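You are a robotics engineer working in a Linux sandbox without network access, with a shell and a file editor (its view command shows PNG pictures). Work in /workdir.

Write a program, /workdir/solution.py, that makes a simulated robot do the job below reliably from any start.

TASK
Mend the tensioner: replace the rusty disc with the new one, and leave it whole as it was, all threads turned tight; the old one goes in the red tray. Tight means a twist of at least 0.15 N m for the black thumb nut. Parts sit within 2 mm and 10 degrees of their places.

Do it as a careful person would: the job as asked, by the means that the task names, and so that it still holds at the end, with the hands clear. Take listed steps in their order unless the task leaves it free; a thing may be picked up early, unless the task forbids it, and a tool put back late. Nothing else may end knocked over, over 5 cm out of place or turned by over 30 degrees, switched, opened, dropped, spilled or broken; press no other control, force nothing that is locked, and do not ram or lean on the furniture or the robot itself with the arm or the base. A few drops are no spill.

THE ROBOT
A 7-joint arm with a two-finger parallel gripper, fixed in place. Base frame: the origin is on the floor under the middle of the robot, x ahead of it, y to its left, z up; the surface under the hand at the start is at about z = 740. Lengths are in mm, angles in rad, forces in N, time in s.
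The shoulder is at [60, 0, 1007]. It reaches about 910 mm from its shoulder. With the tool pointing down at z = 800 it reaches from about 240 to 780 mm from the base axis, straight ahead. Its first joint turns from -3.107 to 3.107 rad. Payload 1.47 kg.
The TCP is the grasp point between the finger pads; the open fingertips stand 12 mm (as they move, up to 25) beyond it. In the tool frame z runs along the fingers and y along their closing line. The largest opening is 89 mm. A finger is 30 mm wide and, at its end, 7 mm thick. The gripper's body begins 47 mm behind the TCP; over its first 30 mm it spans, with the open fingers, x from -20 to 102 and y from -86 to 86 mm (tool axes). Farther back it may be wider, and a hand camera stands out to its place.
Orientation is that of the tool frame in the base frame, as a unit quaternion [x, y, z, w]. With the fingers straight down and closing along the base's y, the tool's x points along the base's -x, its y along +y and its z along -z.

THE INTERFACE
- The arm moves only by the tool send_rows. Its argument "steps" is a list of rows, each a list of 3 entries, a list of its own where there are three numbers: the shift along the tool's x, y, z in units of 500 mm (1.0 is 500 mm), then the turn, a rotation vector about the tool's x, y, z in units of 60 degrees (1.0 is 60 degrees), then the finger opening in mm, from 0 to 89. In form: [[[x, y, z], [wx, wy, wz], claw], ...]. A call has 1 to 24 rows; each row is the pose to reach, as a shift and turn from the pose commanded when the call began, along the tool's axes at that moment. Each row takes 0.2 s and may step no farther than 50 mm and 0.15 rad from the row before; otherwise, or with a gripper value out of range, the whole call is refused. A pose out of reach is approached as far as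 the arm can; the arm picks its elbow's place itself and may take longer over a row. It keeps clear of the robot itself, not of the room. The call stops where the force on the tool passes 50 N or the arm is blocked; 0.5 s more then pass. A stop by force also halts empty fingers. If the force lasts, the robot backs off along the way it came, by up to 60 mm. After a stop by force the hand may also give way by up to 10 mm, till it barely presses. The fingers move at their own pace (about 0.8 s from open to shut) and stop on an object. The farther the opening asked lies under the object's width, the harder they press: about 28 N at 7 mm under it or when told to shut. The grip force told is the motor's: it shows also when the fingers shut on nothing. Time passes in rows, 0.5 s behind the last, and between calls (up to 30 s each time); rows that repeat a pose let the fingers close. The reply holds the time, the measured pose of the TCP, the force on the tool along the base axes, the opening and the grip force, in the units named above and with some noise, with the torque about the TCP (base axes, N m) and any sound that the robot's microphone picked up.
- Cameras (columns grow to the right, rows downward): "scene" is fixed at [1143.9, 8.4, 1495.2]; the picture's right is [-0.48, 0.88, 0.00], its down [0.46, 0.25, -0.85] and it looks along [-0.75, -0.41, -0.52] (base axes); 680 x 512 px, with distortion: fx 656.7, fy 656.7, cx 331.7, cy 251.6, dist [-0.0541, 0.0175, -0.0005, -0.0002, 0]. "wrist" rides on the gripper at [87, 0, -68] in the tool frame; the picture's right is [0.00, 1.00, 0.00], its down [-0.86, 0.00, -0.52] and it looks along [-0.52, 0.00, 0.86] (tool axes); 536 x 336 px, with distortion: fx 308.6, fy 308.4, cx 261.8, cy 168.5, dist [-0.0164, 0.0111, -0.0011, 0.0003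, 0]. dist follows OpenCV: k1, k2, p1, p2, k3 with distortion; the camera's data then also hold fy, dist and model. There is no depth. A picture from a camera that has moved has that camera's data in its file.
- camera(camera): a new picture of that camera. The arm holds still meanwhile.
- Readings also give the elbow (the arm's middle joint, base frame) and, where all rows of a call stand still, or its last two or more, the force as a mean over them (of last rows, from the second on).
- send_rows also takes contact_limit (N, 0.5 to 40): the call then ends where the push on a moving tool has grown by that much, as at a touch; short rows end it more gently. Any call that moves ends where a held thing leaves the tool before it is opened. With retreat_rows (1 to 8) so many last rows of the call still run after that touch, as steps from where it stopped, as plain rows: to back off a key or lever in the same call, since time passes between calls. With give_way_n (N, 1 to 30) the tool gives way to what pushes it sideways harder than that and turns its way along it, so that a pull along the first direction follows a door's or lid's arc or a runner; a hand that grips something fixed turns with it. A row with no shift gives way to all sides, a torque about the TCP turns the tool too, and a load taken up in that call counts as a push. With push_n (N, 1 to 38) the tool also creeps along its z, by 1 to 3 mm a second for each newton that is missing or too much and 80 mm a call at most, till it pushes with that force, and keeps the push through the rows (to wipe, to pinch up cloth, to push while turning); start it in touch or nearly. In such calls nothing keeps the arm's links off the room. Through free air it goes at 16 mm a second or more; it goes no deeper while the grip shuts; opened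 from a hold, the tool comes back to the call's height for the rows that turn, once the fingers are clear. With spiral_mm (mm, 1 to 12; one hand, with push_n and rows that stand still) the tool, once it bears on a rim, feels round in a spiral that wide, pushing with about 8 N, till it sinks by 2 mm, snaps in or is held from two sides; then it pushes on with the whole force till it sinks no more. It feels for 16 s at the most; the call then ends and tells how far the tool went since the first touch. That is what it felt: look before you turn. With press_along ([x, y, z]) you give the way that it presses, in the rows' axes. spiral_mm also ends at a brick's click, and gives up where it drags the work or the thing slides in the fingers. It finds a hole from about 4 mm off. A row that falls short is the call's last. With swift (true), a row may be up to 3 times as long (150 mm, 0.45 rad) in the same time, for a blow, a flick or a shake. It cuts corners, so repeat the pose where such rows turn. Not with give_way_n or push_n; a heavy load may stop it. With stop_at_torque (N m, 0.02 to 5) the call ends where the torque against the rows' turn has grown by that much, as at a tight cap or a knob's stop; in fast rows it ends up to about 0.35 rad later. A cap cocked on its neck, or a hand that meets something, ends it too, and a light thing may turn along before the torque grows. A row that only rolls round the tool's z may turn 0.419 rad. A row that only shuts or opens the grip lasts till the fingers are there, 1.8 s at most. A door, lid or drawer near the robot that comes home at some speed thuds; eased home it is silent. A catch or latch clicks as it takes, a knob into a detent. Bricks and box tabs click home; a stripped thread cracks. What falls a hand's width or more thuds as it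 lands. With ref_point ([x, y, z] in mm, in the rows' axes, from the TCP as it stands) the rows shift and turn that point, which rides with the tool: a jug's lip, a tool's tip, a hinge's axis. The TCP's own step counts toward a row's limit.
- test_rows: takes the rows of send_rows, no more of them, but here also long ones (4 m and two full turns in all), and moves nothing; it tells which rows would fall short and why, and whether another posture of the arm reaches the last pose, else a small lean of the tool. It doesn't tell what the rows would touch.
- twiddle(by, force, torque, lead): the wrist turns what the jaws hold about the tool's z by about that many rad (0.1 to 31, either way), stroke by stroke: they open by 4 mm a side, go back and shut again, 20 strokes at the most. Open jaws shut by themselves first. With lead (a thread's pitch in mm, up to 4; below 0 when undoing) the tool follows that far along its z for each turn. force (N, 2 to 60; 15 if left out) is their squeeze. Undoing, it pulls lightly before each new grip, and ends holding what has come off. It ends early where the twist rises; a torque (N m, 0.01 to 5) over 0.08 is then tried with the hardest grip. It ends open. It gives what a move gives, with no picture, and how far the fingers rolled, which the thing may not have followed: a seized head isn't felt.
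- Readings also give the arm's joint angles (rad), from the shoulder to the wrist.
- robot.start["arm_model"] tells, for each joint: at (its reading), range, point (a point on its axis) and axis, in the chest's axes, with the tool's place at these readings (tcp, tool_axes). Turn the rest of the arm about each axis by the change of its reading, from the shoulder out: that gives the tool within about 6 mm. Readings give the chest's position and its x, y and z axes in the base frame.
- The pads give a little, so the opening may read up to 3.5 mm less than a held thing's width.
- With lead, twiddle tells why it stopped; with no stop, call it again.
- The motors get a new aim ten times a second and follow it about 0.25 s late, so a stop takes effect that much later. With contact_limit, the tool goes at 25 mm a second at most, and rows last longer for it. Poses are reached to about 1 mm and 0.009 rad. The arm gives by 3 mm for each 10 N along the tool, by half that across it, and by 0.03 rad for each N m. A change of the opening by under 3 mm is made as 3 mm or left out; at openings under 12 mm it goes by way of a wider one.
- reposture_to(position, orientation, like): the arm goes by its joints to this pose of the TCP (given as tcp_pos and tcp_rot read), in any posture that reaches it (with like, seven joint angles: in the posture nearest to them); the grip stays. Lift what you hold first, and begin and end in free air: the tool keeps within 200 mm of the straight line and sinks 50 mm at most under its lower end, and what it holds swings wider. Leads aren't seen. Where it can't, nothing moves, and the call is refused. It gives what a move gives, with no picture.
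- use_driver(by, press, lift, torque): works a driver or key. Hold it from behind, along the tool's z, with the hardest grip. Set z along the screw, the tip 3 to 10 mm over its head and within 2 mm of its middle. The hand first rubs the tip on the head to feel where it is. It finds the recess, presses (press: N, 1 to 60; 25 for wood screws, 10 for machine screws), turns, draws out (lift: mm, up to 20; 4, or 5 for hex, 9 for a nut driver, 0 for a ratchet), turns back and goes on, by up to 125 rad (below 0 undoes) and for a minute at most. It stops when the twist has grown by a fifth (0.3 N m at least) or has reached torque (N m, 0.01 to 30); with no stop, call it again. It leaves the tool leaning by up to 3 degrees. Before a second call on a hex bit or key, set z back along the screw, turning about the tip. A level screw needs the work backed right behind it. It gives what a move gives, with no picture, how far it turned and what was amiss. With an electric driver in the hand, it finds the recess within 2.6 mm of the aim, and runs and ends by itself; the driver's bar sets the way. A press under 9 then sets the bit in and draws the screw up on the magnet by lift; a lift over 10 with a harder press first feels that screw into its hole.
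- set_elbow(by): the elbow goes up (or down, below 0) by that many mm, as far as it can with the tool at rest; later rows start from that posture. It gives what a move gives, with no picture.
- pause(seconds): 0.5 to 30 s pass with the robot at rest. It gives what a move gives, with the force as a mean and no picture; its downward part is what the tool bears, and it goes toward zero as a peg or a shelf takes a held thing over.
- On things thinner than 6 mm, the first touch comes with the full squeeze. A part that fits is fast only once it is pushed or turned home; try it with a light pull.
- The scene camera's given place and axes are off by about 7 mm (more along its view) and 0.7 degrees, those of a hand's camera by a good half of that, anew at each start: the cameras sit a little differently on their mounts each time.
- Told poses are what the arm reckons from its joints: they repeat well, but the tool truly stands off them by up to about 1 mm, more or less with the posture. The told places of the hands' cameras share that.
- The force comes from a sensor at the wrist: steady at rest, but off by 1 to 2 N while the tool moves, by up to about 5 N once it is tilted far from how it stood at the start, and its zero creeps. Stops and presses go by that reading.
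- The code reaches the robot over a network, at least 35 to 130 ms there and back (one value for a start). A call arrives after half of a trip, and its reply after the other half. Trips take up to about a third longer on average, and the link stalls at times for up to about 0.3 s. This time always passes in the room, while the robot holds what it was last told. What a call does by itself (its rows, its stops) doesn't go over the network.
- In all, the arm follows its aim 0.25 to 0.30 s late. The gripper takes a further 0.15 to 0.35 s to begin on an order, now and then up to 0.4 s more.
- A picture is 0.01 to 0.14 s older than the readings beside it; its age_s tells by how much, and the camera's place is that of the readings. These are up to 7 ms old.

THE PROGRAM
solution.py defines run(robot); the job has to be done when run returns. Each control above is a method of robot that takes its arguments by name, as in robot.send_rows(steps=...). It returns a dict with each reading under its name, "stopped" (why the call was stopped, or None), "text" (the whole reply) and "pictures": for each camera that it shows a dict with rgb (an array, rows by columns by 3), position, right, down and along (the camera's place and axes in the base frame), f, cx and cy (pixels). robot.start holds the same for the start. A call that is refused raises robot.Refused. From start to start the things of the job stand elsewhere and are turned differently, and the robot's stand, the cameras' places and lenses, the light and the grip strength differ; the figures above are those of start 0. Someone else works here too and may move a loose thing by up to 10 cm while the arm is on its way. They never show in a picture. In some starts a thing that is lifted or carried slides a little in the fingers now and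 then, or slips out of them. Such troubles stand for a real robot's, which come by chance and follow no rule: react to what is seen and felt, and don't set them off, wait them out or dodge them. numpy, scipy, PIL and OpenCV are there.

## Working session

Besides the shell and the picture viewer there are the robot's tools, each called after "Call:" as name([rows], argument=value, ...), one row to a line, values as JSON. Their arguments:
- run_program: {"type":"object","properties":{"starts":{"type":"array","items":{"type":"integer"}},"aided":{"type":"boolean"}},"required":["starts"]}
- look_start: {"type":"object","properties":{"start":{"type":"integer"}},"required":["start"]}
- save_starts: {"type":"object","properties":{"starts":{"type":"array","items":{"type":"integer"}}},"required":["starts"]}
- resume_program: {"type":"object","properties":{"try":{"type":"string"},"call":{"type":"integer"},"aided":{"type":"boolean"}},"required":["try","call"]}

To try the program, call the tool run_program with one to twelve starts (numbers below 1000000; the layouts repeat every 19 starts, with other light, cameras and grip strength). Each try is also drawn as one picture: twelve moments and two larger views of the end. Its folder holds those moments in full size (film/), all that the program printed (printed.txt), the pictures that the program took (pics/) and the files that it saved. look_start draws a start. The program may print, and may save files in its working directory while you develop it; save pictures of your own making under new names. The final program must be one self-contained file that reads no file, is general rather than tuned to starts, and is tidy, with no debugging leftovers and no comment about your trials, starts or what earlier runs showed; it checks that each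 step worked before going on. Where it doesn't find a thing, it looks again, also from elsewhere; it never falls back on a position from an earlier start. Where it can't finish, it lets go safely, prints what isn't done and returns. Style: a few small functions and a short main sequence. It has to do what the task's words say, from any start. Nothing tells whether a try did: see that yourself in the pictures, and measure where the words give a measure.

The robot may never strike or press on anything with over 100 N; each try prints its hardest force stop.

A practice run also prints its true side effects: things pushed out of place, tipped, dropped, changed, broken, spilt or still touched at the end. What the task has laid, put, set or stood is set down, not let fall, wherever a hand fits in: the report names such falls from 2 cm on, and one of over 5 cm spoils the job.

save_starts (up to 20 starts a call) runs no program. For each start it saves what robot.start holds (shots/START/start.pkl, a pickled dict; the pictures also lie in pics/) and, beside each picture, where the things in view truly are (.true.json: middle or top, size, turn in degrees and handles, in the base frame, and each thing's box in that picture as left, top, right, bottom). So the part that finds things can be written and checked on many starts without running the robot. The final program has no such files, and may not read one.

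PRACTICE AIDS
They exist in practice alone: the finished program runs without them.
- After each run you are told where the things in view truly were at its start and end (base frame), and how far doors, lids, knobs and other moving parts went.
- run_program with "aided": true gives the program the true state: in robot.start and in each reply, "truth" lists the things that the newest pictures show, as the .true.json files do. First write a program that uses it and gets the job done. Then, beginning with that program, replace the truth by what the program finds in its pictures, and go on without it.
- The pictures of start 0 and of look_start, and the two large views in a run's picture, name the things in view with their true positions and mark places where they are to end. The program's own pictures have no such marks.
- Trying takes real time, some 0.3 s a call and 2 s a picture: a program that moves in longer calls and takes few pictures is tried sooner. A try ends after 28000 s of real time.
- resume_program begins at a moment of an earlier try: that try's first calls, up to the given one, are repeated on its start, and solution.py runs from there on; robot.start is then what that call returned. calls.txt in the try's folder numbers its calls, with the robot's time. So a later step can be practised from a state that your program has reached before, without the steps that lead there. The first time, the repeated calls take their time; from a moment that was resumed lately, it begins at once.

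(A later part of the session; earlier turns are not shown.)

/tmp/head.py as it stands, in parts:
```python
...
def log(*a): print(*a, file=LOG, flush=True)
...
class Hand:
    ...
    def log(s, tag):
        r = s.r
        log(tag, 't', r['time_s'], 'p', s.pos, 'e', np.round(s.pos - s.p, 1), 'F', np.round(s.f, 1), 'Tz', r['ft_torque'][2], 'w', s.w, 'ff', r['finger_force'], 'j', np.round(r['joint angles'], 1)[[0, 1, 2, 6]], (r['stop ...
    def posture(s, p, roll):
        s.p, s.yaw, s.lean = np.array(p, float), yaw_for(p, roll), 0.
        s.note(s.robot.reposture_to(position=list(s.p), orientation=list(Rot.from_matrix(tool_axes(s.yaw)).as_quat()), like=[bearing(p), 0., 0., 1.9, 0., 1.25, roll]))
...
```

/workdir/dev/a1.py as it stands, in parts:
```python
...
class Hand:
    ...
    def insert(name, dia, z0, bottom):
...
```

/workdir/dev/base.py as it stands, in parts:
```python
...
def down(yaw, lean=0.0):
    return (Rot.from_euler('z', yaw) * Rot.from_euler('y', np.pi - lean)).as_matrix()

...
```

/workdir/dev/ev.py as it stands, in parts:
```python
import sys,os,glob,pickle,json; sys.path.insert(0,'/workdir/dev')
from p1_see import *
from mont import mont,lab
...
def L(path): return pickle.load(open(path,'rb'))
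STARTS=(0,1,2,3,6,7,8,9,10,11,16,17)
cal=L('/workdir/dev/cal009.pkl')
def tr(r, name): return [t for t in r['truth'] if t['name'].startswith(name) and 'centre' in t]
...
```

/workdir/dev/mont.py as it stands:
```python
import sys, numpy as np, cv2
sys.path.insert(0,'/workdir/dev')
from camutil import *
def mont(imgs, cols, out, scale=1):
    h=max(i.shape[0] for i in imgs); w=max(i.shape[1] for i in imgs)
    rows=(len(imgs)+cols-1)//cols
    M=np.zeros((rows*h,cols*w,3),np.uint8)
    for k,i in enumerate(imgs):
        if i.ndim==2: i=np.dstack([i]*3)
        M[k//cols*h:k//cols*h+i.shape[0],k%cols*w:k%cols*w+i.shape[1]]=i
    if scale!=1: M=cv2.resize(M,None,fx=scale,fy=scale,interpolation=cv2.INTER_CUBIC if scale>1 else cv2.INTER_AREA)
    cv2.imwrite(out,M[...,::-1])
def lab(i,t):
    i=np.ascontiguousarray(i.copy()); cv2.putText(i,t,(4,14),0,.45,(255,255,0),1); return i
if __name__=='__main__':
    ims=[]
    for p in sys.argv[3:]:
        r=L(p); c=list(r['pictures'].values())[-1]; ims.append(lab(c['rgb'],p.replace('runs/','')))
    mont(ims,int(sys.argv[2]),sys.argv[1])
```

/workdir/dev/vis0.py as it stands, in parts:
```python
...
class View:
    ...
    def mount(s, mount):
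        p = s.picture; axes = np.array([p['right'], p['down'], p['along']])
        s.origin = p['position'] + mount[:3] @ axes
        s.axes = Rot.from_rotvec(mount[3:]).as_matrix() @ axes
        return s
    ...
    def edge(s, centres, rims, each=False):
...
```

View /tmp/m.png

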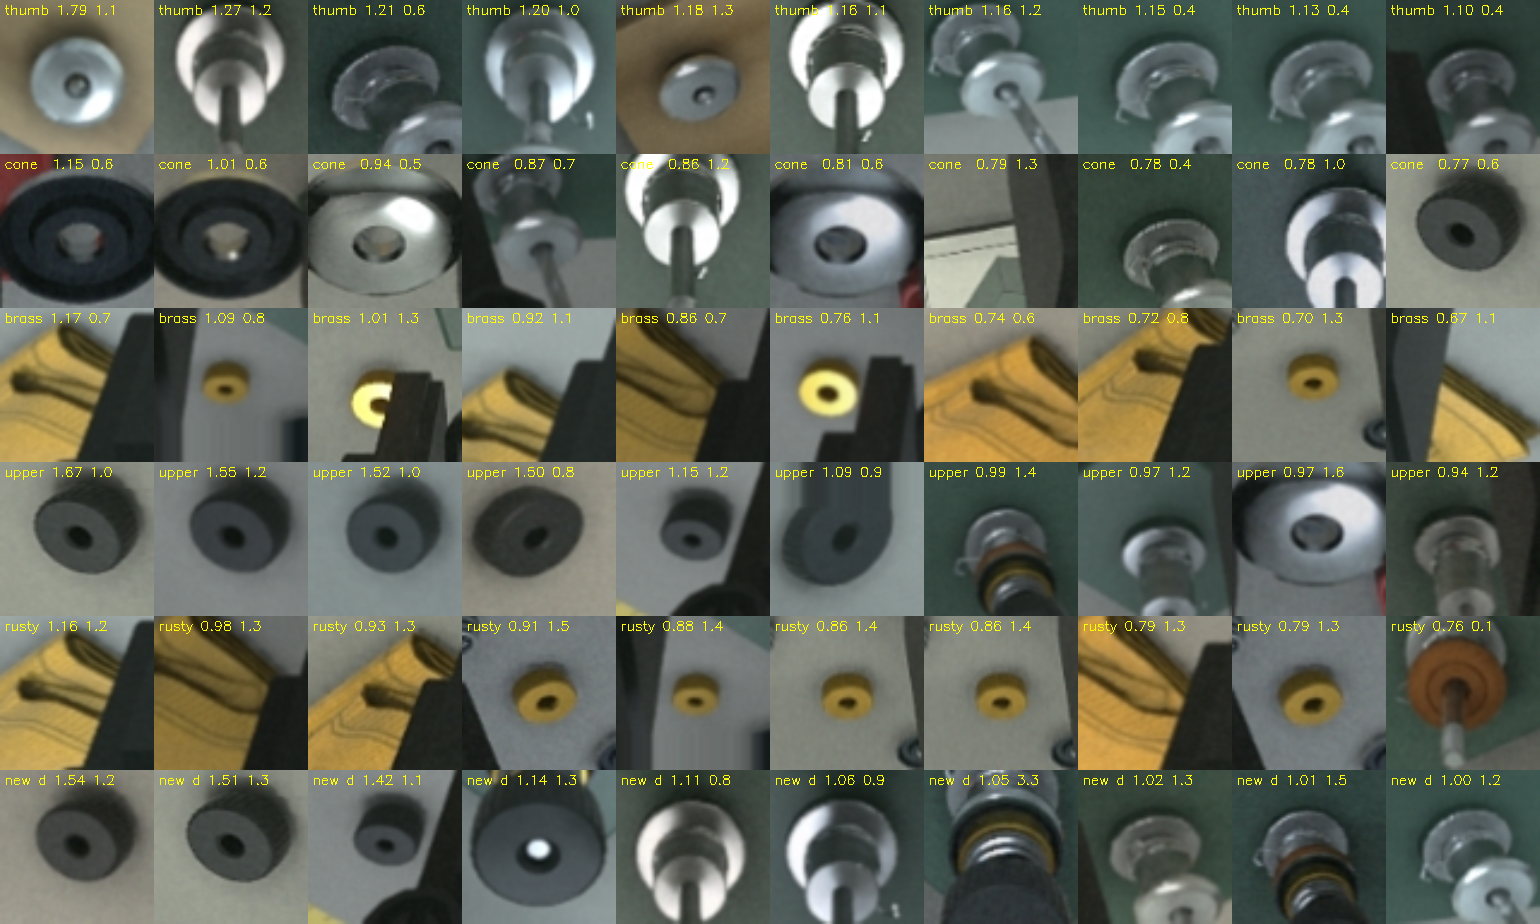

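```bash
cd /workdir && cat > dev/main.py <<'E'
"""Mend the thread tensioner: take it apart, swap the rusty disc for the new one and build it up again.

Lengths are in mm and angles in rad. The place of a part is the middle of its underside.
A rim is an arc round an upright axis: radius, height, first and last angle (degrees from the side that
faces the camera) and a number of samples, negative where there should be no edge.
A tint is log red/green, log blue/green and log brightness, each relative to the table.
"""
from typing import NamedTuple

import cv2
import numpy as np
from scipy.optimize import least_squares
from scipy.spatial.transform import Rotation


class Part(NamedTuple):
    name: str
    width: float
    height: float
    seat: float  # height of its place on the stud over the table
    grip: float  # height of the fingertips over that place when it is taken off
    tint: tuple
    rims: tuple


DOME = ((14, 1, 0, 345, 28), (4.1, 4, 0, 330, 12))
NUT = Part('thumb nut', 26, 14, 90, 2, (-.05, .01, -.6),
           ((13, 14, 90, 270, 20), (13, 2, -70, 70, 14), (4.1, 14, 0, 330, 10)))
SPRING = Part('cone spring', 19, 16, 74, 1.5, (-.04, .01, -.4),
              ((9.3, .3, -90, 90, 16), (7, 14.2, 90, 270, 16), (7.5, 7, -80, 80, 10),
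               (11.5, -.7, -90, 90, -16), (9, 15.2, 90, 270, -16)))
WASHER = Part('brass washer', 22, 8, 66, 1.5, (.15, -.65, .1),
              ((11, 8, 0, 345, 24), (11, .5, -70, 70, 10), (4.1, 8, 0, 330, 10)))
UPPER = Part('upper disc', 28, 4, 62, .7, (-.12, .08, -.75),
             ((13.8, 3.5, 0, 345, 28), (7.5, 3, -80, 80, 6), (3, 2, 0, 330, 10)))
RUSTY = Part('rusty disc', 28, 4, 58, -3, (.38, -.42, -.55), DOME)
NEW = Part('new disc', 28, 4, 58, -3, (-.01, .04, .3), DOME)
STACK = (NUT, SPRING, WASHER, UPPER)

STUD_TOP, NUT_TOP = 102, 104
FLANGE = ((15.9, 32.4, -100, 100, 30),)
NUT_FACE = ((13, NUT_TOP, 90, 270, 24), (4.1, NUT_TOP, 0, 330, 12), (2.1, STUD_TOP, 0, 315, 8))
GREY, GREEN, RED, WOOD = (0, 0, -.1), (-.19, -.06, -.35), (.7, -.03, -.6), (.14, -.2, 0)
SUPPORTS = ((GREY, 0), (RED, 4), (WOOD, 8), (WOOD, 18), (GREEN, 30))  # table, tray, board, peg, block

UP = np.array([0., 0., 1.])
SHOULDER = np.array([60., 0., 1007.])
FINGERTIPS = np.array([0., 0., 24.5])
TABLE_Z = 740.
CLEAR, HIGH = 125, 200  # heights of the fingertips over the table for travelling and for looking round
ROLL = 2.3  # the wrist works between -ROLL and ROLL; at either end the camera is on the robot's side
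PITCH = 1.
TIGHT = .21  # N m: the twist asked for, with a margin


class Unfinished(Exception):
    """A step could not be done."""


class Missed(Exception):
    """A part is not where it was meant to be and has to be fetched again."""


# Geometry

def level(angle):
    return np.stack([np.cos(angle), np.sin(angle), 0 * angle], -1)


def square(half, step):
    ticks = np.arange(-half, half + step / 2, step)
    return np.stack(np.meshgrid(ticks, ticks, [0.]), -1)[:, :, 0]


def circle(radius, count):
    return radius * level(np.arange(count) * 2 * np.pi / count)


def at_height(point, z):
    return np.array([point[0], point[1], z])


def apart(a, b):
    return np.linalg.norm((a - b)[..., :2], axis=-1)


def bearing(point):
    return np.arctan2(point[1], point[0] - SHOULDER[0])


def tool_axes(point, roll, lean):
    """The tool pointing down over a point; at roll 0 its camera is outward and a lean points it outward."""
    return Rotation.from_euler('ZY', [bearing(point) + np.pi - roll, np.pi + lean]).as_matrix()


def reach(z, lean=0.):
    """How far out from the shoulder the fingertips get at this height."""
    wrist_up = z - SHOULDER[2] + 271 * np.cos(lean) + 76 * np.sin(lean)
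    return np.sqrt(622 ** 2 - wrist_up ** 2) + 76 * np.cos(lean) + 271 * np.sin(lean)


def within_reach(point, lean=0.):
    return point - max(0, apart(point, SHOULDER) - reach(point[2], lean)) * level(bearing(point))


# Seeing

class View:
    """A picture with the pose of its camera."""

    def __init__(self, picture, mount=np.zeros(6)):
        self.picture = picture
        tone = cv2.GaussianBlur(np.log(picture['rgb'].astype(np.float32) + 12), (0, 0), .7)
        self.slopes = [cv2.Sobel(tone, -1, dx, 1 - dx, scale=1 / 8) for dx in (1, 0)]
        tint = cv2.GaussianBlur(tone, (0, 0), .8) @ np.float32([[1, 0, 0], [-1, -1, 1], [0, 1, 0]])
        self.tint = tint - np.median(tint, (0, 1))
        self.remount(mount)

    def remount(self, mount):
        """Correct the told camera pose by a shift and a turn in the camera's own axes."""
        axes = np.array([self.picture[key] for key in ('right', 'down', 'along')])
        self.origin = self.picture['position'] + mount[:3] @ axes
        self.axes = Rotation.from_rotvec(mount[3:6]).as_matrix() @ axes
        return self

    def pixels(self, points):
        lens = self.picture
        k1, k2, p1, p2, k3 = lens['dist']
        seen = (points - self.origin) @ self.axes.T
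        x, y = (np.clip(seen[..., k] / np.maximum(seen[..., 2], 1), -1.3, 1.3) for k in (0, 1))
        r = x * x + y * y
        swell = 1 + r * (k1 + r * (k2 + r * k3)) + 2 * p1 * y + 2 * p2 * x
        return np.stack([lens['cx'] + lens['f'] * (x * swell + p2 * r),
                         lens['cy'] + lens['fy'] * (y * swell + p1 * r)], -1)

    def behind(self, point, z):
        """The point at height z on the same line of sight."""
        return self.origin + (point - self.origin) * (z - self.origin[2]) / (point[2] - self.origin[2])

    def read(self, image, points, outside=0.):
        """The image's values at a two-dimensional array of points."""
        return cv2.remap(image, self.pixels(points).astype(np.float32), None, cv2.INTER_LINEAR,
                         borderValue=(outside,) * 4)

    def tints(self, points):
        return self.read(self.tint, points, outside=3.)

    def roughness(self, points):
        return np.linalg.norm([self.read(slope, points, outside=.1) for slope in self.slopes], axis=(0, -1))

    def match(self, places, rims):
        """How well the picture's edges follow the rims, for each of the places."""
        radius, height, angle, sign = np.array([(r, h, a, np.sign(n)) for r, h, first, last, n in rims
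                                                for a in np.radians(np.linspace(first, last, abs(n)))]).T
        to_camera = self.origin - places
        angle = angle + np.arctan2(to_camera[:, 1], to_camera[:, 0])[:, None]
        points = places[:, None] + radius[:, None] * level(angle) + height[:, None] * UP
        run = self.pixels(points + .1 * level(angle + np.pi / 2)) - self.pixels(points)
        run /= np.linalg.norm(run, axis=-1, keepdims=True) + 1e-9
        du, dv = (self.read(slope, points) for slope in self.slopes)
        across = np.linalg.norm(du * run[..., 1:] - dv * run[..., :1], axis=-1)
        along = np.linalg.norm(du * run[..., :1] + dv * run[..., 1:], axis=-1)
        return np.log1p(np.maximum(across - along, 0) / .05) @ sign / np.sum(sign > 0)

    def fit(self, place, rims, span):
        """The best place for the rims within span of a guess, and how well they match there."""
        for half, step in ((span, .6), (.6, .2), (.2, .1)):
            places = place + square(half, step).reshape(-1, 3)
            scores = self.match(places, rims)
            place = places[scores.argmax()]
        return place, scores.max()


def unlike(tints, tint):
    """Distance between tints; up to 1 they count as the same."""
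    slack = .06 + .25 * np.hypot(*tint[:2])
    return np.linalg.norm((tints - tint) / [slack, slack, .8], axis=-1)


def face_unlike(view, part, places):
    """How far the tint differs from the part's where its face would be, for a grid of places."""
    face = circle(.34 * part.width, 12) + min(part.height, 9) * UP
    return unlike(np.median([view.tints(places + point) for point in face], 0), part.tint)


def is_table(view, points):
    tints = view.tints(points)
    return (unlike(tints, GREY) < 1) & (tints[..., 2] < .4) & (view.roughness(points) < .07)


def find_box(view, tint, size, z):
    """The middle of a box of this tint and outline that stands on the table, or None."""
    grid = at_height(SHOULDER, z) + square(900, 3)
    mask = np.uint8(unlike(view.tints(grid), tint) < 1)
    mask = cv2.morphologyEx(mask, cv2.MORPH_OPEN, np.ones((3, 3)))
    best, least = None, .6
    for outline in cv2.findContours(mask, cv2.RETR_EXTERNAL, cv2.CHAIN_APPROX_SIMPLE)[0]:
        middle, sides, _ = cv2.minAreaRect(outline)
        place = grid[0, 0] + 3 * np.array([*middle, 0])
        misfit = np.abs(np.log(3 * (np.sort(sides) + 1) / size)).max()
        misfit += max(0, .6 - is_table(view, place + circle(size[1], 40)[None]).mean())
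        if misfit < least:
            best, least = place, misfit
    return best


def find_block(view, table_z):
    return find_box(view, GREEN, (85, 105), table_z + 24)


def find_tray(view, table_z):
    return find_box(view, RED, (103, 133), table_z + 15)


def find_stud(view, guess):
    """The foot of the stud's axis on the table, near a guess or wherever the block now is, or None."""
    place, score = view.fit(guess, FLANGE, 4)
    if score < 1.75 and (block := find_block(view, guess[2])) is not None:
        place, score = view.fit(at_height(block, guess[2]), FLANGE, 9)
    return place if score >= 1.75 else None


def judge(view, part, guess, table_z):
    """Fit a part to the support whose tint lies round the guess; gives its place and a score."""
    middle = guess + part.height / 2 * UP
    around = middle + circle(part.width / 2 + 10, 32)[None]
    tint = np.median(view.tints(around)[0], 0)
    support = min((support for support, _ in SUPPORTS), key=lambda support: unlike(tint, support))
    fits = [view.fit(view.behind(middle, table_z + height + part.height / 2) - part.height / 2 * UP, part.rims, 2.4)
            for other, height in SUPPORTS if other == support]
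    place, score = max(fits, key=lambda fit: fit[1])
    doubts = (face_unlike(view, part, place[None, None]).item() - .8, unlike(tint, support) - .8,
              3 * (tint[2] - .35), 10 * (np.median(view.roughness(around)) - .04))
    return place, score - np.maximum(doubts, 0).sum()


def find_part(view, part, guess, span, table_z, others):
    """The place of a loose part within span of a guess and not in line with other things, or None."""
    grid = guess + square(span, np.clip(span / 40, .8, 1.8))
    possible = face_unlike(view, part, grid) < 1.3
    for other in others:
        possible &= apart(grid, view.behind(other, guess[2])) > 20
    places, found = grid[possible], []
    if len(places):
        scores = np.concatenate([view.match(some, part.rims) for some in np.array_split(places, 20) if len(some)])
        while len(found) < 8 and scores.max() > .4:
            best = places[scores.argmax()]
            found.append(judge(view, part, best, table_z))
            scores[apart(places, best) < 12] = 0
    place, score = max(found, key=lambda fit: fit[1], default=(None, 0))
    return place if score > (.6 if part is SPRING else 1.) else None


def calibrate(views, mount, stud, span):
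    """Fit the camera's mounting error and the stud's axis to views of the whole tensioner."""
    marks = []
    for view in views:
        top, _ = view.remount(mount).fit(stud, NUT_FACE, span)
        foot, _ = view.fit(top, FLANGE, 5)
        marks += [(view, height, view.pixels(place + height * UP)) for place, height in ((top, NUT_TOP), (foot, 32))]
    spread = np.array([3.5, 3.5, 3.5, .006, .006, .006, 1, 1])

    def errors(x):
        axis = stud + [*x[6:], 0]
        misses = [view.remount(x * spread).pixels(axis + height * UP) - pixel for view, height, pixel in marks]
        return np.concatenate([2 * np.ravel(misses), x[:6]])

    result = least_squares(errors, np.r_[mount, 0, 0] / spread, loss='soft_l1')
    if np.median(np.abs(result.fun)) > 2:
        raise Unfinished('the pictures of the tensioner do not agree')
    return (result.x * spread)[:6], stud + [*result.x[6:], 0]


def parking_spots(views, stud):
    """Places on the bare table for the parts, close to the block and on the robot's side of it."""
    grid = stud + square(300, 3)
    bare = np.any([is_table(view, grid) for view in views], 0)
    room = 3 * cv2.distanceTransform(np.uint8(bare), cv2.DIST_L2, 5)
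    out = apart(grid, SHOULDER)
    cost = np.maximum(apart(grid, stud), 130) + .6 * out - 1.5 * np.minimum(room, 75)
    cost[(room < 42) | (apart(grid, stud) < 115) | (out < 320) | (out > reach(stud[2] + CLEAR))] = np.inf
    spots = []
    while np.isfinite(cost.min()) and len(spots) < 8:
        spots.append(grid.reshape(-1, 3)[cost.argmin()])
        cost[apart(grid, spots[-1]) < 62] = np.inf
    return spots


def clear_rolls(view, part, place, stud, lean):
    """Rolls of the wrist for gripping a loose part, first those with most room for the fingers and the hand."""
    across, along = np.meshgrid(np.linspace(-19, 19, 13), part.width / 2 + np.linspace(5, 22, 7))
    fingers = np.concatenate([np.stack([across, side * along, 0 * along], -1) for side in (1, -1)])
    support = np.median(view.tints(place + circle(part.width / 2 + 12, 32)[None])[0], 0)

    def cost(roll):
        axes = tool_axes(place, roll, 0)
        points = place + fingers @ axes.T
        in_view = apart(points, view.behind(place + part.height * UP, place[2])) > part.width / 2 + 3
        taken = (unlike(view.tints(points), support) > 1) | (view.roughness(points) > .1)
        x, y, _ = (stud - place) @ axes
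        over_stud = -55 < x < 135 and abs(y) < 115 and place[2] < stud[2] + 40
        return 20 * np.mean(taken & in_view) + 10 * over_stud + .1 * abs(roll + ROLL) + .3 * np.cos(roll)

    return sorted((0, -.4, .4) if lean else np.linspace(-ROLL, ROLL, 17), key=cost)


# Moving

class Arm:
    """Moves a working point: between the fingertips, or the place of the part that they hold."""

    def __init__(self, robot):
        self.robot, self.reading = robot, robot.start
        self.offset, self.load, self.opening = FINGERTIPS, None, 89.
        self.point, self.roll, self.lean = self.measured(), 0., 0.

    def measured(self):
        return self.reading['tcp_pos'] + Rotation.from_quat(self.reading['tcp_rot']).apply(self.offset)

    def stand(self, point):
        """Take up the working posture."""
        axes, angle = tool_axes(point, -ROLL, 0), bearing(point)
        self.reading = self.robot.reposture_to(
            position=list(point - axes @ self.offset), orientation=list(Rotation.from_matrix(axes).as_quat()),
            like=[angle, 0., 0., 1.9, 0., 1.25, -ROLL])
        self.point, self.roll, self.lean = point, -ROLL, 0.

    def hold(self, load, place=None):
        """Work from the place of a held part from now on, or with None from the fingertips again."""
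        turn = Rotation.from_quat(self.reading['tcp_rot'])
        offset = FINGERTIPS if place is None else turn.inv().apply(place - self.reading['tcp_pos'])
        self.point = self.point + tool_axes(self.point, self.roll, self.lean) @ (offset - self.offset)
        self.offset, self.load = offset, load

    def move(self, point=None, roll=None, lean=None, opening=None, step=45., **limits):
        """Go straight to a pose; what is left out stays. False if a limit stopped it short."""
        start = np.r_[self.point, self.roll, self.lean]
        goal = np.r_[self.point if point is None else point, self.roll if roll is None else roll,
                     self.lean if lean is None else lean]
        self.opening = self.opening if opening is None else opening
        shift, rolling, leaning = np.split(goal - start, [3, 4])
        turn = abs(rolling[0]) + abs(leaning[0]) + abs(bearing(goal) - bearing(start))
        only_rolls = not (shift[:2].any() or goal[4] or start[4] or self.offset[:2].any())
        count = int(np.ceil(max(np.linalg.norm(shift) / step, turn / (.4 if only_rolls else .135), 1)))
        way = np.linspace(start, goal, count + 1)[1:]
        return all(self.follow(way[first:first + 24], limits) for first in range(0, count, 24))

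    def follow(self, way, limits):
        axes = tool_axes(self.point, self.roll, self.lean)
        rows = []
        for pose in way:
            turned = tool_axes(pose, *pose[3:])
            shift = pose[:3] - self.point - (turned - axes) @ self.offset
            turn = Rotation.from_matrix(axes.T @ turned).as_rotvec()
            turn[2] += 2 * np.pi * np.round((pose[3] - self.roll - turn[2]) / (2 * np.pi))
            rows.append([list(shift @ axes / 500), list(turn / (np.pi / 3)), self.opening])
        self.reading = self.robot.send_rows(steps=rows, **limits)
        stopped = self.reading['stopped']
        self.settle(way, stopped)
        if self.load and abs(self.reading['gripper_width'] - self.load.width) > 3:
            self.hold(None)
            raise Missed
        if stopped and not limits or np.linalg.norm(self.point - self.measured()) > 8:
            self.settle(way, 'short')
            raise Unfinished('the arm did not get where it was sent')
        return not stopped

    def settle(self, way, stopped):
        """Keep track of the commanded pose after a call."""
        start, measured = np.r_[self.point, self.roll, self.lean], self.measured()
        pose = way[-1]
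        if stopped and "row's line" in stopped:
            line = pose - start
            pose = start + line * np.clip((measured - self.point) @ line[:3] / (line[:3] @ line[:3] + 1e-9), 0, 1)
        elif stopped:
            closing = Rotation.from_quat(self.reading['tcp_rot']).apply([0, 1, 0])
            roll = bearing(measured) + np.pi - np.arctan2(-closing[0], closing[1])
            pose = np.r_[measured, (roll + np.pi) % (2 * np.pi) - np.pi, self.lean]
        self.point, self.roll, self.lean = pose[:3], pose[3], pose[4]
E
echo
```

```text
(no output)
```

```bash
cd /workdir && python - <<'E'
s=open('dev/main.py').read()
s=s[:s.index('# Moving')]
s=s.replace("271 * np.cos(lean) + 76 * np.sin(lean)\n","271 * np.cos(lean) - 76 * np.sin(lean)\n")
s=s.replace("NUT = Part('thumb nut', 26, 14, 90, 2,","NUT = Part('thumb nut', 26, 14, 96, 2,")
s+='''# Moving

class Arm:
    """Moves a working point: the middle between the fingertips, or the place of the part that they hold."""

    def __init__(self, robot):
        self.robot, self.reading = robot, robot.start
        self.offset, self.load, self.opening, self.lean = FINGERTIPS, None, 89., 0.
        self.adopt_measured_pose()

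    @property
    def point(self):
        return self.tcp + self.axes @ self.offset

    def measured(self):
        return np.array(self.reading['tcp_pos']), Rotation.from_quat(self.reading['tcp_rot']).as_matrix()

    def adopt_measured_pose(self):
        self.tcp, self.axes = self.measured()
        closing = np.arctan2(-self.axes[0, 1], self.axes[1, 1])
        self.roll = (bearing(self.point) - closing) % (2 * np.pi) - np.pi
        self.roll = (self.roll + 2 * np.pi + np.pi) % (2 * np.pi) - np.pi

    def stand(self, point):
        """Take up the working posture."""
        axes = tool_axes(point, -ROLL, 0)
        tcp = point - axes @ self.offset
        self.reading = self.robot.reposture_to(position=list(tcp), like=[bearing(point), 0, 0, 1.9, 0, 1.25, -ROLL],
                                               orientation=list(Rotation.from_matrix(axes).as_quat()))
        self.tcp, self.axes, self.roll = tcp, axes, -ROLL

    def rest(self):
        self.reading = self.robot.pause(seconds=.5)
        self.check_load()

    def hold(self, part, place):
        tcp, axes = self.measured()
        self.load, self.offset = part, (place - tcp) @ axes

    def grips(self, part):
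        return abs(self.reading['gripper_width'] - part.width) < 2

    def check_load(self):
        if self.load and not self.grips(self.load):
            raise Missed

    def shut(self, part):
        self.move(opening=part.width - 11)
        return self.grips(part)

    def release(self, part):
        self.load, self.offset = None, FINGERTIPS
        self.move(opening=part.width + 11)

    def move(self, point=None, roll=None, lean=None, opening=None, step=45., **limit):
        """Go straight to a pose; what is left out stays as it is. False if the limit stopped it short."""
        start = np.r_[self.point, self.roll, self.lean]
        goal = np.r_[self.point if point is None else point, self.roll if roll is None else roll,
                     self.lean if lean is None else lean]
        self.opening = self.opening if opening is None else opening
        way = goal - start
        turn = abs(way[3]) + abs(way[4]) + abs(bearing(goal) - bearing(start))
        only_rolls = np.allclose([*way[:2], *self.offset[:2], *self.axes[:2, 2], goal[4]], 0)
        count = int(np.ceil(max(np.linalg.norm(way[:3]) / step, turn / (.4 if only_rolls else .13), 1)))
        poses = np.linspace(start, goal, count + 1)[1:]
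        return all(self.follow(poses[first:first + 23], limit) for first in range(0, count, 23))

    def follow(self, poses, limit):
        rows = []
        for pose in poses:
            axes = tool_axes(pose, *pose[3:])
            tcp = pose[:3] - axes @ self.offset
            turn = Rotation.from_matrix(self.axes.T @ axes).as_rotvec()
            turn[2] += 2 * np.pi * np.round((pose[3] - self.roll - turn[2]) / (2 * np.pi))
            rows.append([list((tcp - self.tcp) @ self.axes / 500), list(turn / (np.pi / 3)), self.opening])
        self.reading = self.robot.send_rows(steps=rows, **limit)
        stopped = self.reading['stopped'] or ''
        self.tcp, self.axes, self.roll, self.lean = tcp, axes, pose[3], pose[4]
        if "row's line" in stopped:
            self.tcp = at_height(tcp, self.reading['tcp_pos'][2])
        astray = np.linalg.norm(self.tcp - self.reading['tcp_pos']) > 8
        if astray or stopped and "row's line" not in stopped:
            self.adopt_measured_pose()
        self.check_load()
        if (astray or stopped) and not (stopped and limit):
            raise Unfinished('the arm did not get where it was sent')
        return not stopped

    def feel(self, z, force, step=2.):
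        """Go straight up or down to a height. False if a force stopped it short."""
        return self.move(at_height(self.point, z), step=step, contact_limit=force)


# The job

class Job:
    def __init__(self, robot):
        self.robot, self.arm = robot, Arm(robot)
        self.mount = np.zeros(6)
        self.stud = self.tray = at_height(self.arm.point, TABLE_Z)  # the stud's axis at the table's height
        self.fitted = {RUSTY, *STACK}
        self.places, self.spots = {}, []

    @property
    def table_z(self):
        return self.stud[2]

    def look(self):
        self.arm.rest()
        return View(self.robot.camera(camera='wrist')['pictures']['wrist'], self.mount)

    def rise(self):
        if self.arm.point[2] < self.table_z + CLEAR - 3:
            self.arm.move(at_height(self.arm.point, self.table_z + CLEAR), step=15)

    def travel(self, over, height=CLEAR, roll=-ROLL, lean=0., opening=None):
        """Go over a place, as far as the arm reaches, keeping above the stud."""
        arm = self.arm
        self.rise()
        if abs(roll - arm.roll) > 1.3:
            if arm.lean:
                arm.move(within_reach(arm.point), lean=0.)
            arm.move(roll=roll)
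        arm.move(within_reach(at_height(over, self.table_z + height), lean), roll, lean, opening,
                 step=25 if arm.load else 45)

    def search(self, name, find, near):
        """Look from over a place, then all round from higher up, until find(view) gives a place."""
        opening = None if self.arm.load else 89
        lookouts = [(over, HIGH, roll) for over in (near, self.stud, *self.spots[:1])
                    for roll in np.linspace(-ROLL, ROLL, 4)]
        for lookout in [(near, CLEAR + 25, -ROLL), *lookouts]:
            self.travel(*lookout, opening=opening)
            view = self.look()
            if (place := find(view)) is not None:
                return place, view
        raise Unfinished(f'the {name} was not found')

    def find(self, view, part, guess, span):
        others = [self.stud + height * UP for height in range(30, STUD_TOP, 12)]
        others += [place + other.height / 2 * UP for other, place in self.places.items() if other is not part]
        return find_part(view, part, guess, span, self.table_z, others)

    def find_tensioner(self):
        guess = find_block(View(self.robot.start['pictures']['scene']), self.table_z)
        for angle in (bearing(self.arm.point if guess is None else guess), 0, .9, 1.7, -.9, -1.7):
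            self.arm.stand(at_height(SHOULDER + 400 * level(angle), self.table_z + 275))
            view = self.look()
            if (block := find_block(view, self.table_z)) is not None:
                self.stud = at_height(block, self.table_z)
                return view
        raise Unfinished('the tensioner was not found')

    def touch_nut(self):
        """The height of the nut's top, by touch."""
        self.travel(self.stud, roll=self.arm.roll, opening=16)
        self.arm.move(self.stud + (NUT_TOP + 12) * UP)
        if self.arm.feel(self.table_z + NUT_TOP - 12, 3, step=1.3):
            raise Unfinished('the thumb nut was not felt where it was seen')
        z = self.arm.point[2] - .9
        self.arm.move(self.arm.point + 6 * UP)
        return z

    def survey(self):
        """Measure the stud, the table's height and the camera's mount; find the tray, the new disc and room."""
        first = self.find_tensioner()
        self.travel(self.stud, HIGH)
        block, _ = self.search('block', lambda view: find_block(view, self.table_z), self.stud)
        self.stud, views = at_height(block, self.table_z), []
        for height, rolls, span in ((HIGH - 20, (-ROLL, 0, ROLL), 20), (CLEAR, (ROLL, 0, -ROLL), 6)):
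            for roll in rolls:
                self.travel(self.stud, height, roll)
                views.append(self.look())
            self.mount, self.stud = calibrate(views, self.mount, self.stud, span)
        self.stud = at_height(self.stud, self.touch_nut() - NUT_TOP)
        self.mount, self.stud = calibrate([*views, self.look()], self.mount, self.stud, 4)
        views = [view.remount(self.mount) for view in (first, *views)]
        self.spots = parking_spots(views, self.stud)
        if len(self.spots) < len(STACK):
            raise Unfinished('there is no room on the table for the parts')
        self.tray = self.sighted('red tray', lambda view: find_tray(view, self.table_z), views)
        self.places[NEW] = self.sighted(NEW.name, lambda view: self.find(view, NEW, self.stud + 18 * UP, 290), views)

    def sighted(self, name, find, views):
        seen = (place for place in map(find, views) if place is not None)
        place = next(seen, None)
        return self.search(name, find, self.stud)[0] if place is None else place

    def go_over_stud(self, roll=-ROLL, lean=0., opening=None):
        """Come to stand over the stud, wherever the block now is; gives the view from there."""
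        for _ in range(4):
            self.travel(self.stud, CLEAR, roll, lean, opening)
            view = self.look()
            stud = find_stud(view, self.stud)
            if stud is None:
                stud, _ = self.search('stud', lambda view: find_stud(view, self.stud), self.stud)
            steady, self.stud = apart(stud, self.stud) < 2, stud
            if steady:
                return view
        raise Unfinished('the block does not stay in its place')

    def regrip_nut(self, height, roll):
        self.arm.release(NUT)
        self.arm.move(self.stud + (height + NUT.grip) * UP, step=15)
        self.arm.move(roll=roll)
        if not self.arm.shut(NUT):
            raise Unfinished('the thumb nut is not between the fingers')

    def unscrew_nut(self):
        """Turn the nut stroke by stroke until a light pull takes it off."""
        arm, height, lead = self.arm, NUT_TOP - NUT.height, PITCH * ROLL / np.pi
        self.go_over_stud(ROLL, opening=NUT.width + 11)
        for _ in range(16):
            self.regrip_nut(height, ROLL)
            arm.move(arm.point + lead * UP, -ROLL)
            height += lead
            if height > NUT.seat - 1 and arm.feel(arm.point[2] + 9, 4, step=1):
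                arm.hold(NUT, self.stud + (height + 9) * UP)
                self.fitted.remove(NUT)
                return
            height = min(height, NUT.seat + 1)
        raise Unfinished('the thumb nut does not come off')

    def take_off(self, part):
        """Grip the top part of the stack and draw it off the stud."""
        arm = self.arm
        self.go_over_stud(opening=part.width + 11)
        place = self.stud + part.seat * UP
        arm.move(place + 20 * UP, step=15)
        arm.feel(place[2] + part.grip, 3)
        self.fitted.discard(part)
        self.grip(part, place)

    def pick_up(self, part, attempt):
        """Find a loose part and grip it."""
        arm, near = self.arm, self.places[part]
        place, view = self.search(part.name, lambda view: self.find(view, part, at_height(arm.point, near[2]), 260), near)
        self.places[part] = place
        lean = next((lean for lean in np.arange(0, .5, .02)
                     if apart(place, SHOULDER) < reach(self.table_z + CLEAR, lean)), None)
        if lean is None:
            raise Unfinished(f'the {part.name} is out of reach')
        rolls = clear_rolls(view, part, place, self.stud, lean)
        self.travel(place, CLEAR, rolls[attempt // 2 % len(rolls)], lean, part.width + 11)
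        arm.move(place + 45 * UP, step=25)
        place = self.find(self.look(), part, place, 25)
        if place is None:
            raise Missed
        self.places[part] = place
        arm.move(place + 40 * UP)
        arm.feel(place[2] + 6, 3, step=4) and arm.feel(place[2] - 3, 3, step=1.5)
        if arm.point[2] > place[2] + 2.5 + 15 * lean:
            raise Missed
        arm.move(arm.point + .7 * UP)
        self.grip(part, place)

    def grip(self, part, place):
        if not self.arm.shut(part):
            raise Missed
        self.arm.hold(part, place)
        if not self.arm.feel(max(place[2] + 12, min(self.table_z + STUD_TOP + 4, place[2] + 50)), 12, step=4):
            raise Missed

    def see_load(self, view):
        """Measure how the held part sits between the fingers."""
        arm, part = self.arm, self.arm.load
        tcp, axes = arm.measured()
        sideways = np.cross(axes[:, 1], UP)
        places = tcp + axes @ arm.offset + np.arange(-12, 12, .3)[:, None] * sideways
        place, score = view.fit(places[view.match(places, part.rims).argmax()], part.rims, 1.2)
        if score > .8:
            arm.hold(part, place)

    def is_fitted(self, part):
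        view = self.go_over_stud(opening=part.width + 11)
        place, score = view.fit(self.stud + part.seat * UP, part.rims, 1.2)
        return score > .9 and face_unlike(view, part, place[None, None]).item() < 1

    def bring(self, part, put):
        """Fetch a part from wherever it is and put it; start over when it gets away."""
        for attempt in range(8):
            try:
                if part in self.fitted:
                    self.take_off(part)
                elif not self.arm.load:
                    self.pick_up(part, attempt)
                return put(part)
            except Missed:
                self.recover(part)
        raise Unfinished(f'the {part.name} keeps getting away')

    def recover(self, part):
        """Open the hand and work out where to look for the part."""
        last = at_height(self.arm.point, self.table_z)
        if self.arm.load or part not in self.places:
            self.places[part] = last
        self.arm.release(part)
        self.rise()
        if apart(last, self.stud) < 30 and self.is_fitted(part):
            self.fitted.add(part)
            del self.places[part]

    def set_down(self, part, place):
        """Lower the held part on to a place and let go. False if something is in the way."""
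        arm = self.arm
        self.travel(place)
        arm.move(place + 24 * UP, step=25)
        arm.feel(place[2] + 8, 3, step=4) and arm.feel(place[2] - 8, 3)
        if arm.point[2] > place[2] + max(0, -part.grip) + 5:
            return False
        self.places[part] = at_height(arm.point, place[2])
        arm.release(part)
        self.rise()
        return True

    def park(self, part):
        for spot in self.spots:
            free = all(apart(spot, place) > 50 for other, place in self.places.items() if other is not part)
            if free and self.set_down(part, spot):
                return
        raise Unfinished(f'there is no room to put the {part.name} down')

    def discard(self, part):
        """Lay the part in the tray and see that it lies there."""
        for _ in range(3):
            self.tray, _ = self.search('red tray', lambda view: find_tray(view, self.table_z), self.tray)
            if self.set_down(part, at_height(self.tray, self.table_z + 4)):
                break
        else:
            raise Unfinished('the red tray is not free')
        place = self.find(self.look(), part, self.places[part], 25)
        if place is None or abs(place[2] - self.table_z - 4) > 1:
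            raise Missed

    def slide_on(self, part, shift):
        """Lower the held part over the stud, with a twist where it catches. True once it is down."""
        arm, seat = self.arm, self.table_z + part.seat
        arm.move(self.stud + shift + (STUD_TOP + 3) * UP, step=15)
        for twist in (.8, -.8, 0):
            arm.feel(seat - 4, 5)
            if arm.point[2] < seat + (STUD_TOP - part.seat) / 4:
                return part is not NUT or self.start_thread()
            arm.move(arm.point - 1.5 * UP, arm.roll + twist)
        return False

    def start_thread(self):
        """Turn the held nut on under a light push; True if it then withstands a light pull."""
        self.arm.move(self.arm.point - 1.5 * UP, ROLL - 1)
        return not self.arm.feel(self.arm.point[2] + 7, 5, step=1)

    def put_on(self, part):
        arm = self.arm
        roll = -.4 if arm.lean else -ROLL
        for shift in [np.zeros(3), np.zeros(3), *circle(1.8, 5), *circle(3.6, 9)]:
            self.see_load(self.go_over_stud(roll, arm.lean))
            if self.slide_on(part, shift):
                break
        else:
            raise Unfinished(f'the {part.name} does not go on the stud')
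        arm.release(part)
        if part is not NUT and not self.is_fitted(part):
            raise Missed
        self.fitted.add(part)
        del self.places[part]

    def twist(self):
        """The twist that the hand puts on the nut, as a mean of some readings."""
        return np.mean([self.robot.pause(seconds=.5)['ft_torque'][2] for _ in range(3)])

    def tighten_nut(self):
        """Run the nut down until it bears, then turn it on in small steps until it is tight."""
        arm, height, lead = self.arm, NUT.seat - .5, PITCH * ROLL / np.pi
        for _ in range(18):
            self.regrip_nut(height, -ROLL)
            height = max(height - lead, NUT_TOP - NUT.height)
            if arm.move(self.stud + (height + NUT.grip) * UP, ROLL, stop_at_torque=.1):
                continue
            self.regrip_nut(height, -1.5)
            while arm.roll < .5:
                arm.move(roll=arm.roll + .12)
                if arm.reading['ft_torque'][2] > TIGHT and self.twist() > TIGHT - .02:
                    return arm.release(NUT)
        raise Unfinished('the thumb nut does not get tight')

    def check_height(self):
        if abs(self.touch_nut() - self.table_z - NUT_TOP) > 1.7:
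            raise Unfinished('the tensioner does not stand as high as it did')

    def withdraw(self):
        """Put down what is still held and take the hand clear."""
        try:
            if self.arm.load:
                self.park(self.arm.load)
        except (Missed, Unfinished):
            self.arm.release(self.arm.load)
        self.arm.move(opening=max(self.arm.opening, 40))
        if self.spots:
            self.travel(self.spots[0], HIGH)


def run(robot):
    job = Job(robot)
    steps = [('survey the table', job.survey), ('unscrew the thumb nut', job.unscrew_nut)]
    steps += [(f'take off the {part.name}', partial(job.bring, part, job.park)) for part in STACK]
    steps += [('lay the rusty disc in the tray', partial(job.bring, RUSTY, job.discard))]
    steps += [(f'put on the {part.name}', partial(job.bring, part, job.put_on)) for part in (NEW, *STACK[::-1])]
    steps += [('tighten the thumb nut', job.tighten_nut), ('check the height of the stack', job.check_height)]
    try:
        while steps:
            steps[0][1]()
            steps.pop(0)
    except (Unfinished, robot.Refused) as reason:
        print(f'Stopped: {reason}. Not done: {", ".join(name for name, _ in steps)}.')
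    job.withdraw()
'''
s=s.replace("from typing import NamedTuple","from functools import partial\nfrom typing import NamedTuple")
s=s.replace("""        self.roll = (bearing(self.point) - closing) % (2 * np.pi) - np.pi
        self.roll = (self.roll + 2 * np.pi + np.pi) % (2 * np.pi) - np.pi
""","""        self.roll = (bearing(self.point) - closing) % (2 * np.pi)
        self.roll -= np.pi
""").replace("""        self.roll = (bearing(self.point) - closing) % (2 * np.pi)
        self.roll -= np.pi
""","""        self.roll = (bearing(self.point) - closing + 2 * np.pi) % (2 * np.pi) - np.pi
""").replace("(bearing(self.point) - closing + 2 * np.pi) % (2 * np.pi) - np.pi","(bearing(self.point) - closing) % (2 * np.pi) - np.pi")
open('dev/main.py','w').write(s)
E
sed -i 's/from p1_see import/from main import/' dev/ev.py
cat > /tmp/a.py <<'E'
import sys,time; sys.path.insert(0,'/workdir/dev')
from ev import *
# roll convention
for roll in (-2.3,0,1.,2.3):
    p=np.array([500.,300,800]); A=tool_axes(p,roll,.2); cl=np.arctan2(-A[0,1],A[1,1]); print(roll,(bearing(p)-cl)%(2*np.pi)-np.pi, A[:,2])
for s in range(19):
    r=L(f'shots/{s}/start.pkl'); v=View(r['pictures']['scene'])
    T=json.load(open(glob.glob(f'shots/{s}/pics/*scene*.true.json')[0])); T=T if isinstance(T,list) else T['things']
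    b=[t for t in T if 'green' in t['name']][0]['centre']; t0=time.time(); g=find_block(v,740)
    print(s,None if g is None else (g-b)[:2],round(time.time()-t0,2),end=' | ')
print()
for s in STARTS:
    out=[]
    for n in (1,2,3,4,23,24):
        f=glob.glob(f'runs/009_start{s}/v{n:02d}_*')
        if not f: continue
        r=L(f[0])
        if 'wrist' not in r['pictures']: continue
        v=View(r['pictures']['wrist'],cal[s][:6]); g=find_block(v,740); t=find_tray(v,740); T=tr(r,'red')
        out.append((None if g is None else np.round(g[:2]-cal[s][6:]).astype(int).tolist(), None if t is None or not T else np.round(t-T[0]['centre'])[:2].astype(int).tolist()))
    print(s,out)
E
python /tmp/a.py
```

```text
-2.3 -2.2999999999999994 [-0.19  0.05 -0.98]
0 0.0 [ 0.16  0.11 -0.98]
1.0 1.0 [ 0.18 -0.08 -0.98]
2.3 2.3 [-0.03 -0.2  -0.98]
0 [12.88 -5.62] 0.11 | 1 [-22.7 -11.6] 0.08 | 2 [-11.66 -14.47] 0.07 | 3 [-9.51  4.37] 0.07 | 4 [11.62  3.62] 0.07 | 5 [-16.23 -22.96] 0.07 | 6 [ 2.51 16.95] 0.08 | 7 [  4.93 -15.98] 0.09 | 8 [ 2.88 13.86] 0.07 | 9 [ -4.  -27.5] 0.07 | 10 [ 3.64 -0.76] 0.06 | 11 [-4.  -5.5] 0.07 | 12 [-3.46 -0.31] 0.09 | 13 [-12.59  19.62] 0.07 | 14 [ 12.25 -17.25] 0.06 | 15 [-5.   6.5] 0.11 | 16 [-2.25 -0.75] 0.15 | 17 [19.65 37.09] 0.13 | 18 [-18.91  -0.06] 0.08 | 
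0 [([0, 0], [-2, 5]), ([0, 0], None), ([12, -8], [0, -10]), ([0, 0], None), (None, [-1, 2]), (None, [-2, 1])]
1 [([-1, 0], [-15, -24]), ([0, 0], [-2, -8]), ([0, 1], None), ([1, 0], None), (None, [1, 0]), ([365, -44], [1, 0])]
2 [([-1, -1], [0, -3]), ([0, 0], [14, 20]), (None, [-2, -6]), ([0, 0], None), (None, [1, -2]), (None, [1, -2])]
3 [([-1, 0], [-5, -2]), ([0, 0], [-4, 17]), ([5, 23], [-2, 7]), ([0, 0], None), (None, [1, -2]), ([225, -137], [1, -1])]
6 [([0, 0], [0, -2]), ([1, 0], [0, -3]), ([4, 4], [-1, -4]), ([0, 0], None), (None, [1, -1]), (None, [1, -1])]
7 [([-1, 0], [-2, -2]), ([0, 0], None), ([5, 19], [-3, -4]), ([1, 0], None), (None, [0, -1]), (None, [0, -1])]
8 [([0, 0], None), ([0, 0], [-8, -11]), ([7, 11], None), ([0, 0], None), (None, [1, -3]), (None, [2, -3])]
9 [([-1, 1], [0, -5]), ([0, 0], [0, -5]), ([0, 18], None), ([0, 0], None), (None, [3, -3]), (None, [3, -3])]
10 [([-2, 0], [-1, -2]), ([0, 0], [-1, -3]), ([-1, 13], [-5, 4]), ([1, -1], None)]
11 [([0, 0], [-3, -3]), ([0, 0], None), ([5, 8], [-2, -3]), ([0, 0], None), (None, [2, -1]), (None, [2, -1])]
16 [([-1, 1], [4, 1]), ([-1, -1], [4, 1]), ([8, -8], [2, 3]), ([0, 0], None), (None, [-2, -2]), (None, [-2, -2])]
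17 [([-1, 0], [1, -5]), ([-1, 0], [13, 24]), ([0, 0], None), ([0, -1], None), (None, [1, -3]), ([349, -134], [2, -2])]
```

```bash
cd /workdir; ls; ls dev runs | head -120; wc dev/main.py
```

```text
dev
pics
runs
shots
solution.py
start0
dev:
a1.py
base.py
cal0.py
cal009.pkl
camutil.py
e1.py
e2.py
e3.py
e4.py
e5.py
e6.py
ev.py
main.py
mont.py
p1_see.py
parts0.py
ringmap.py
vis0.py

runs:
002_start5
003_start5
004_start5
005_start5
006_start5
007_start0
007_start10
007_start12
007_start13
007_start14
007_start15
007_start18
007_start2
007_start3
007_start4
007_start7
007_start9
008_start3
008_start9
009_start0
009_start1
009_start10
009_start11
009_start16
009_start17
009_start2
009_start3
009_start6
009_start7
009_start8
009_start9
010_start7
011_start7
  720  4055 32550 dev/main.py
```

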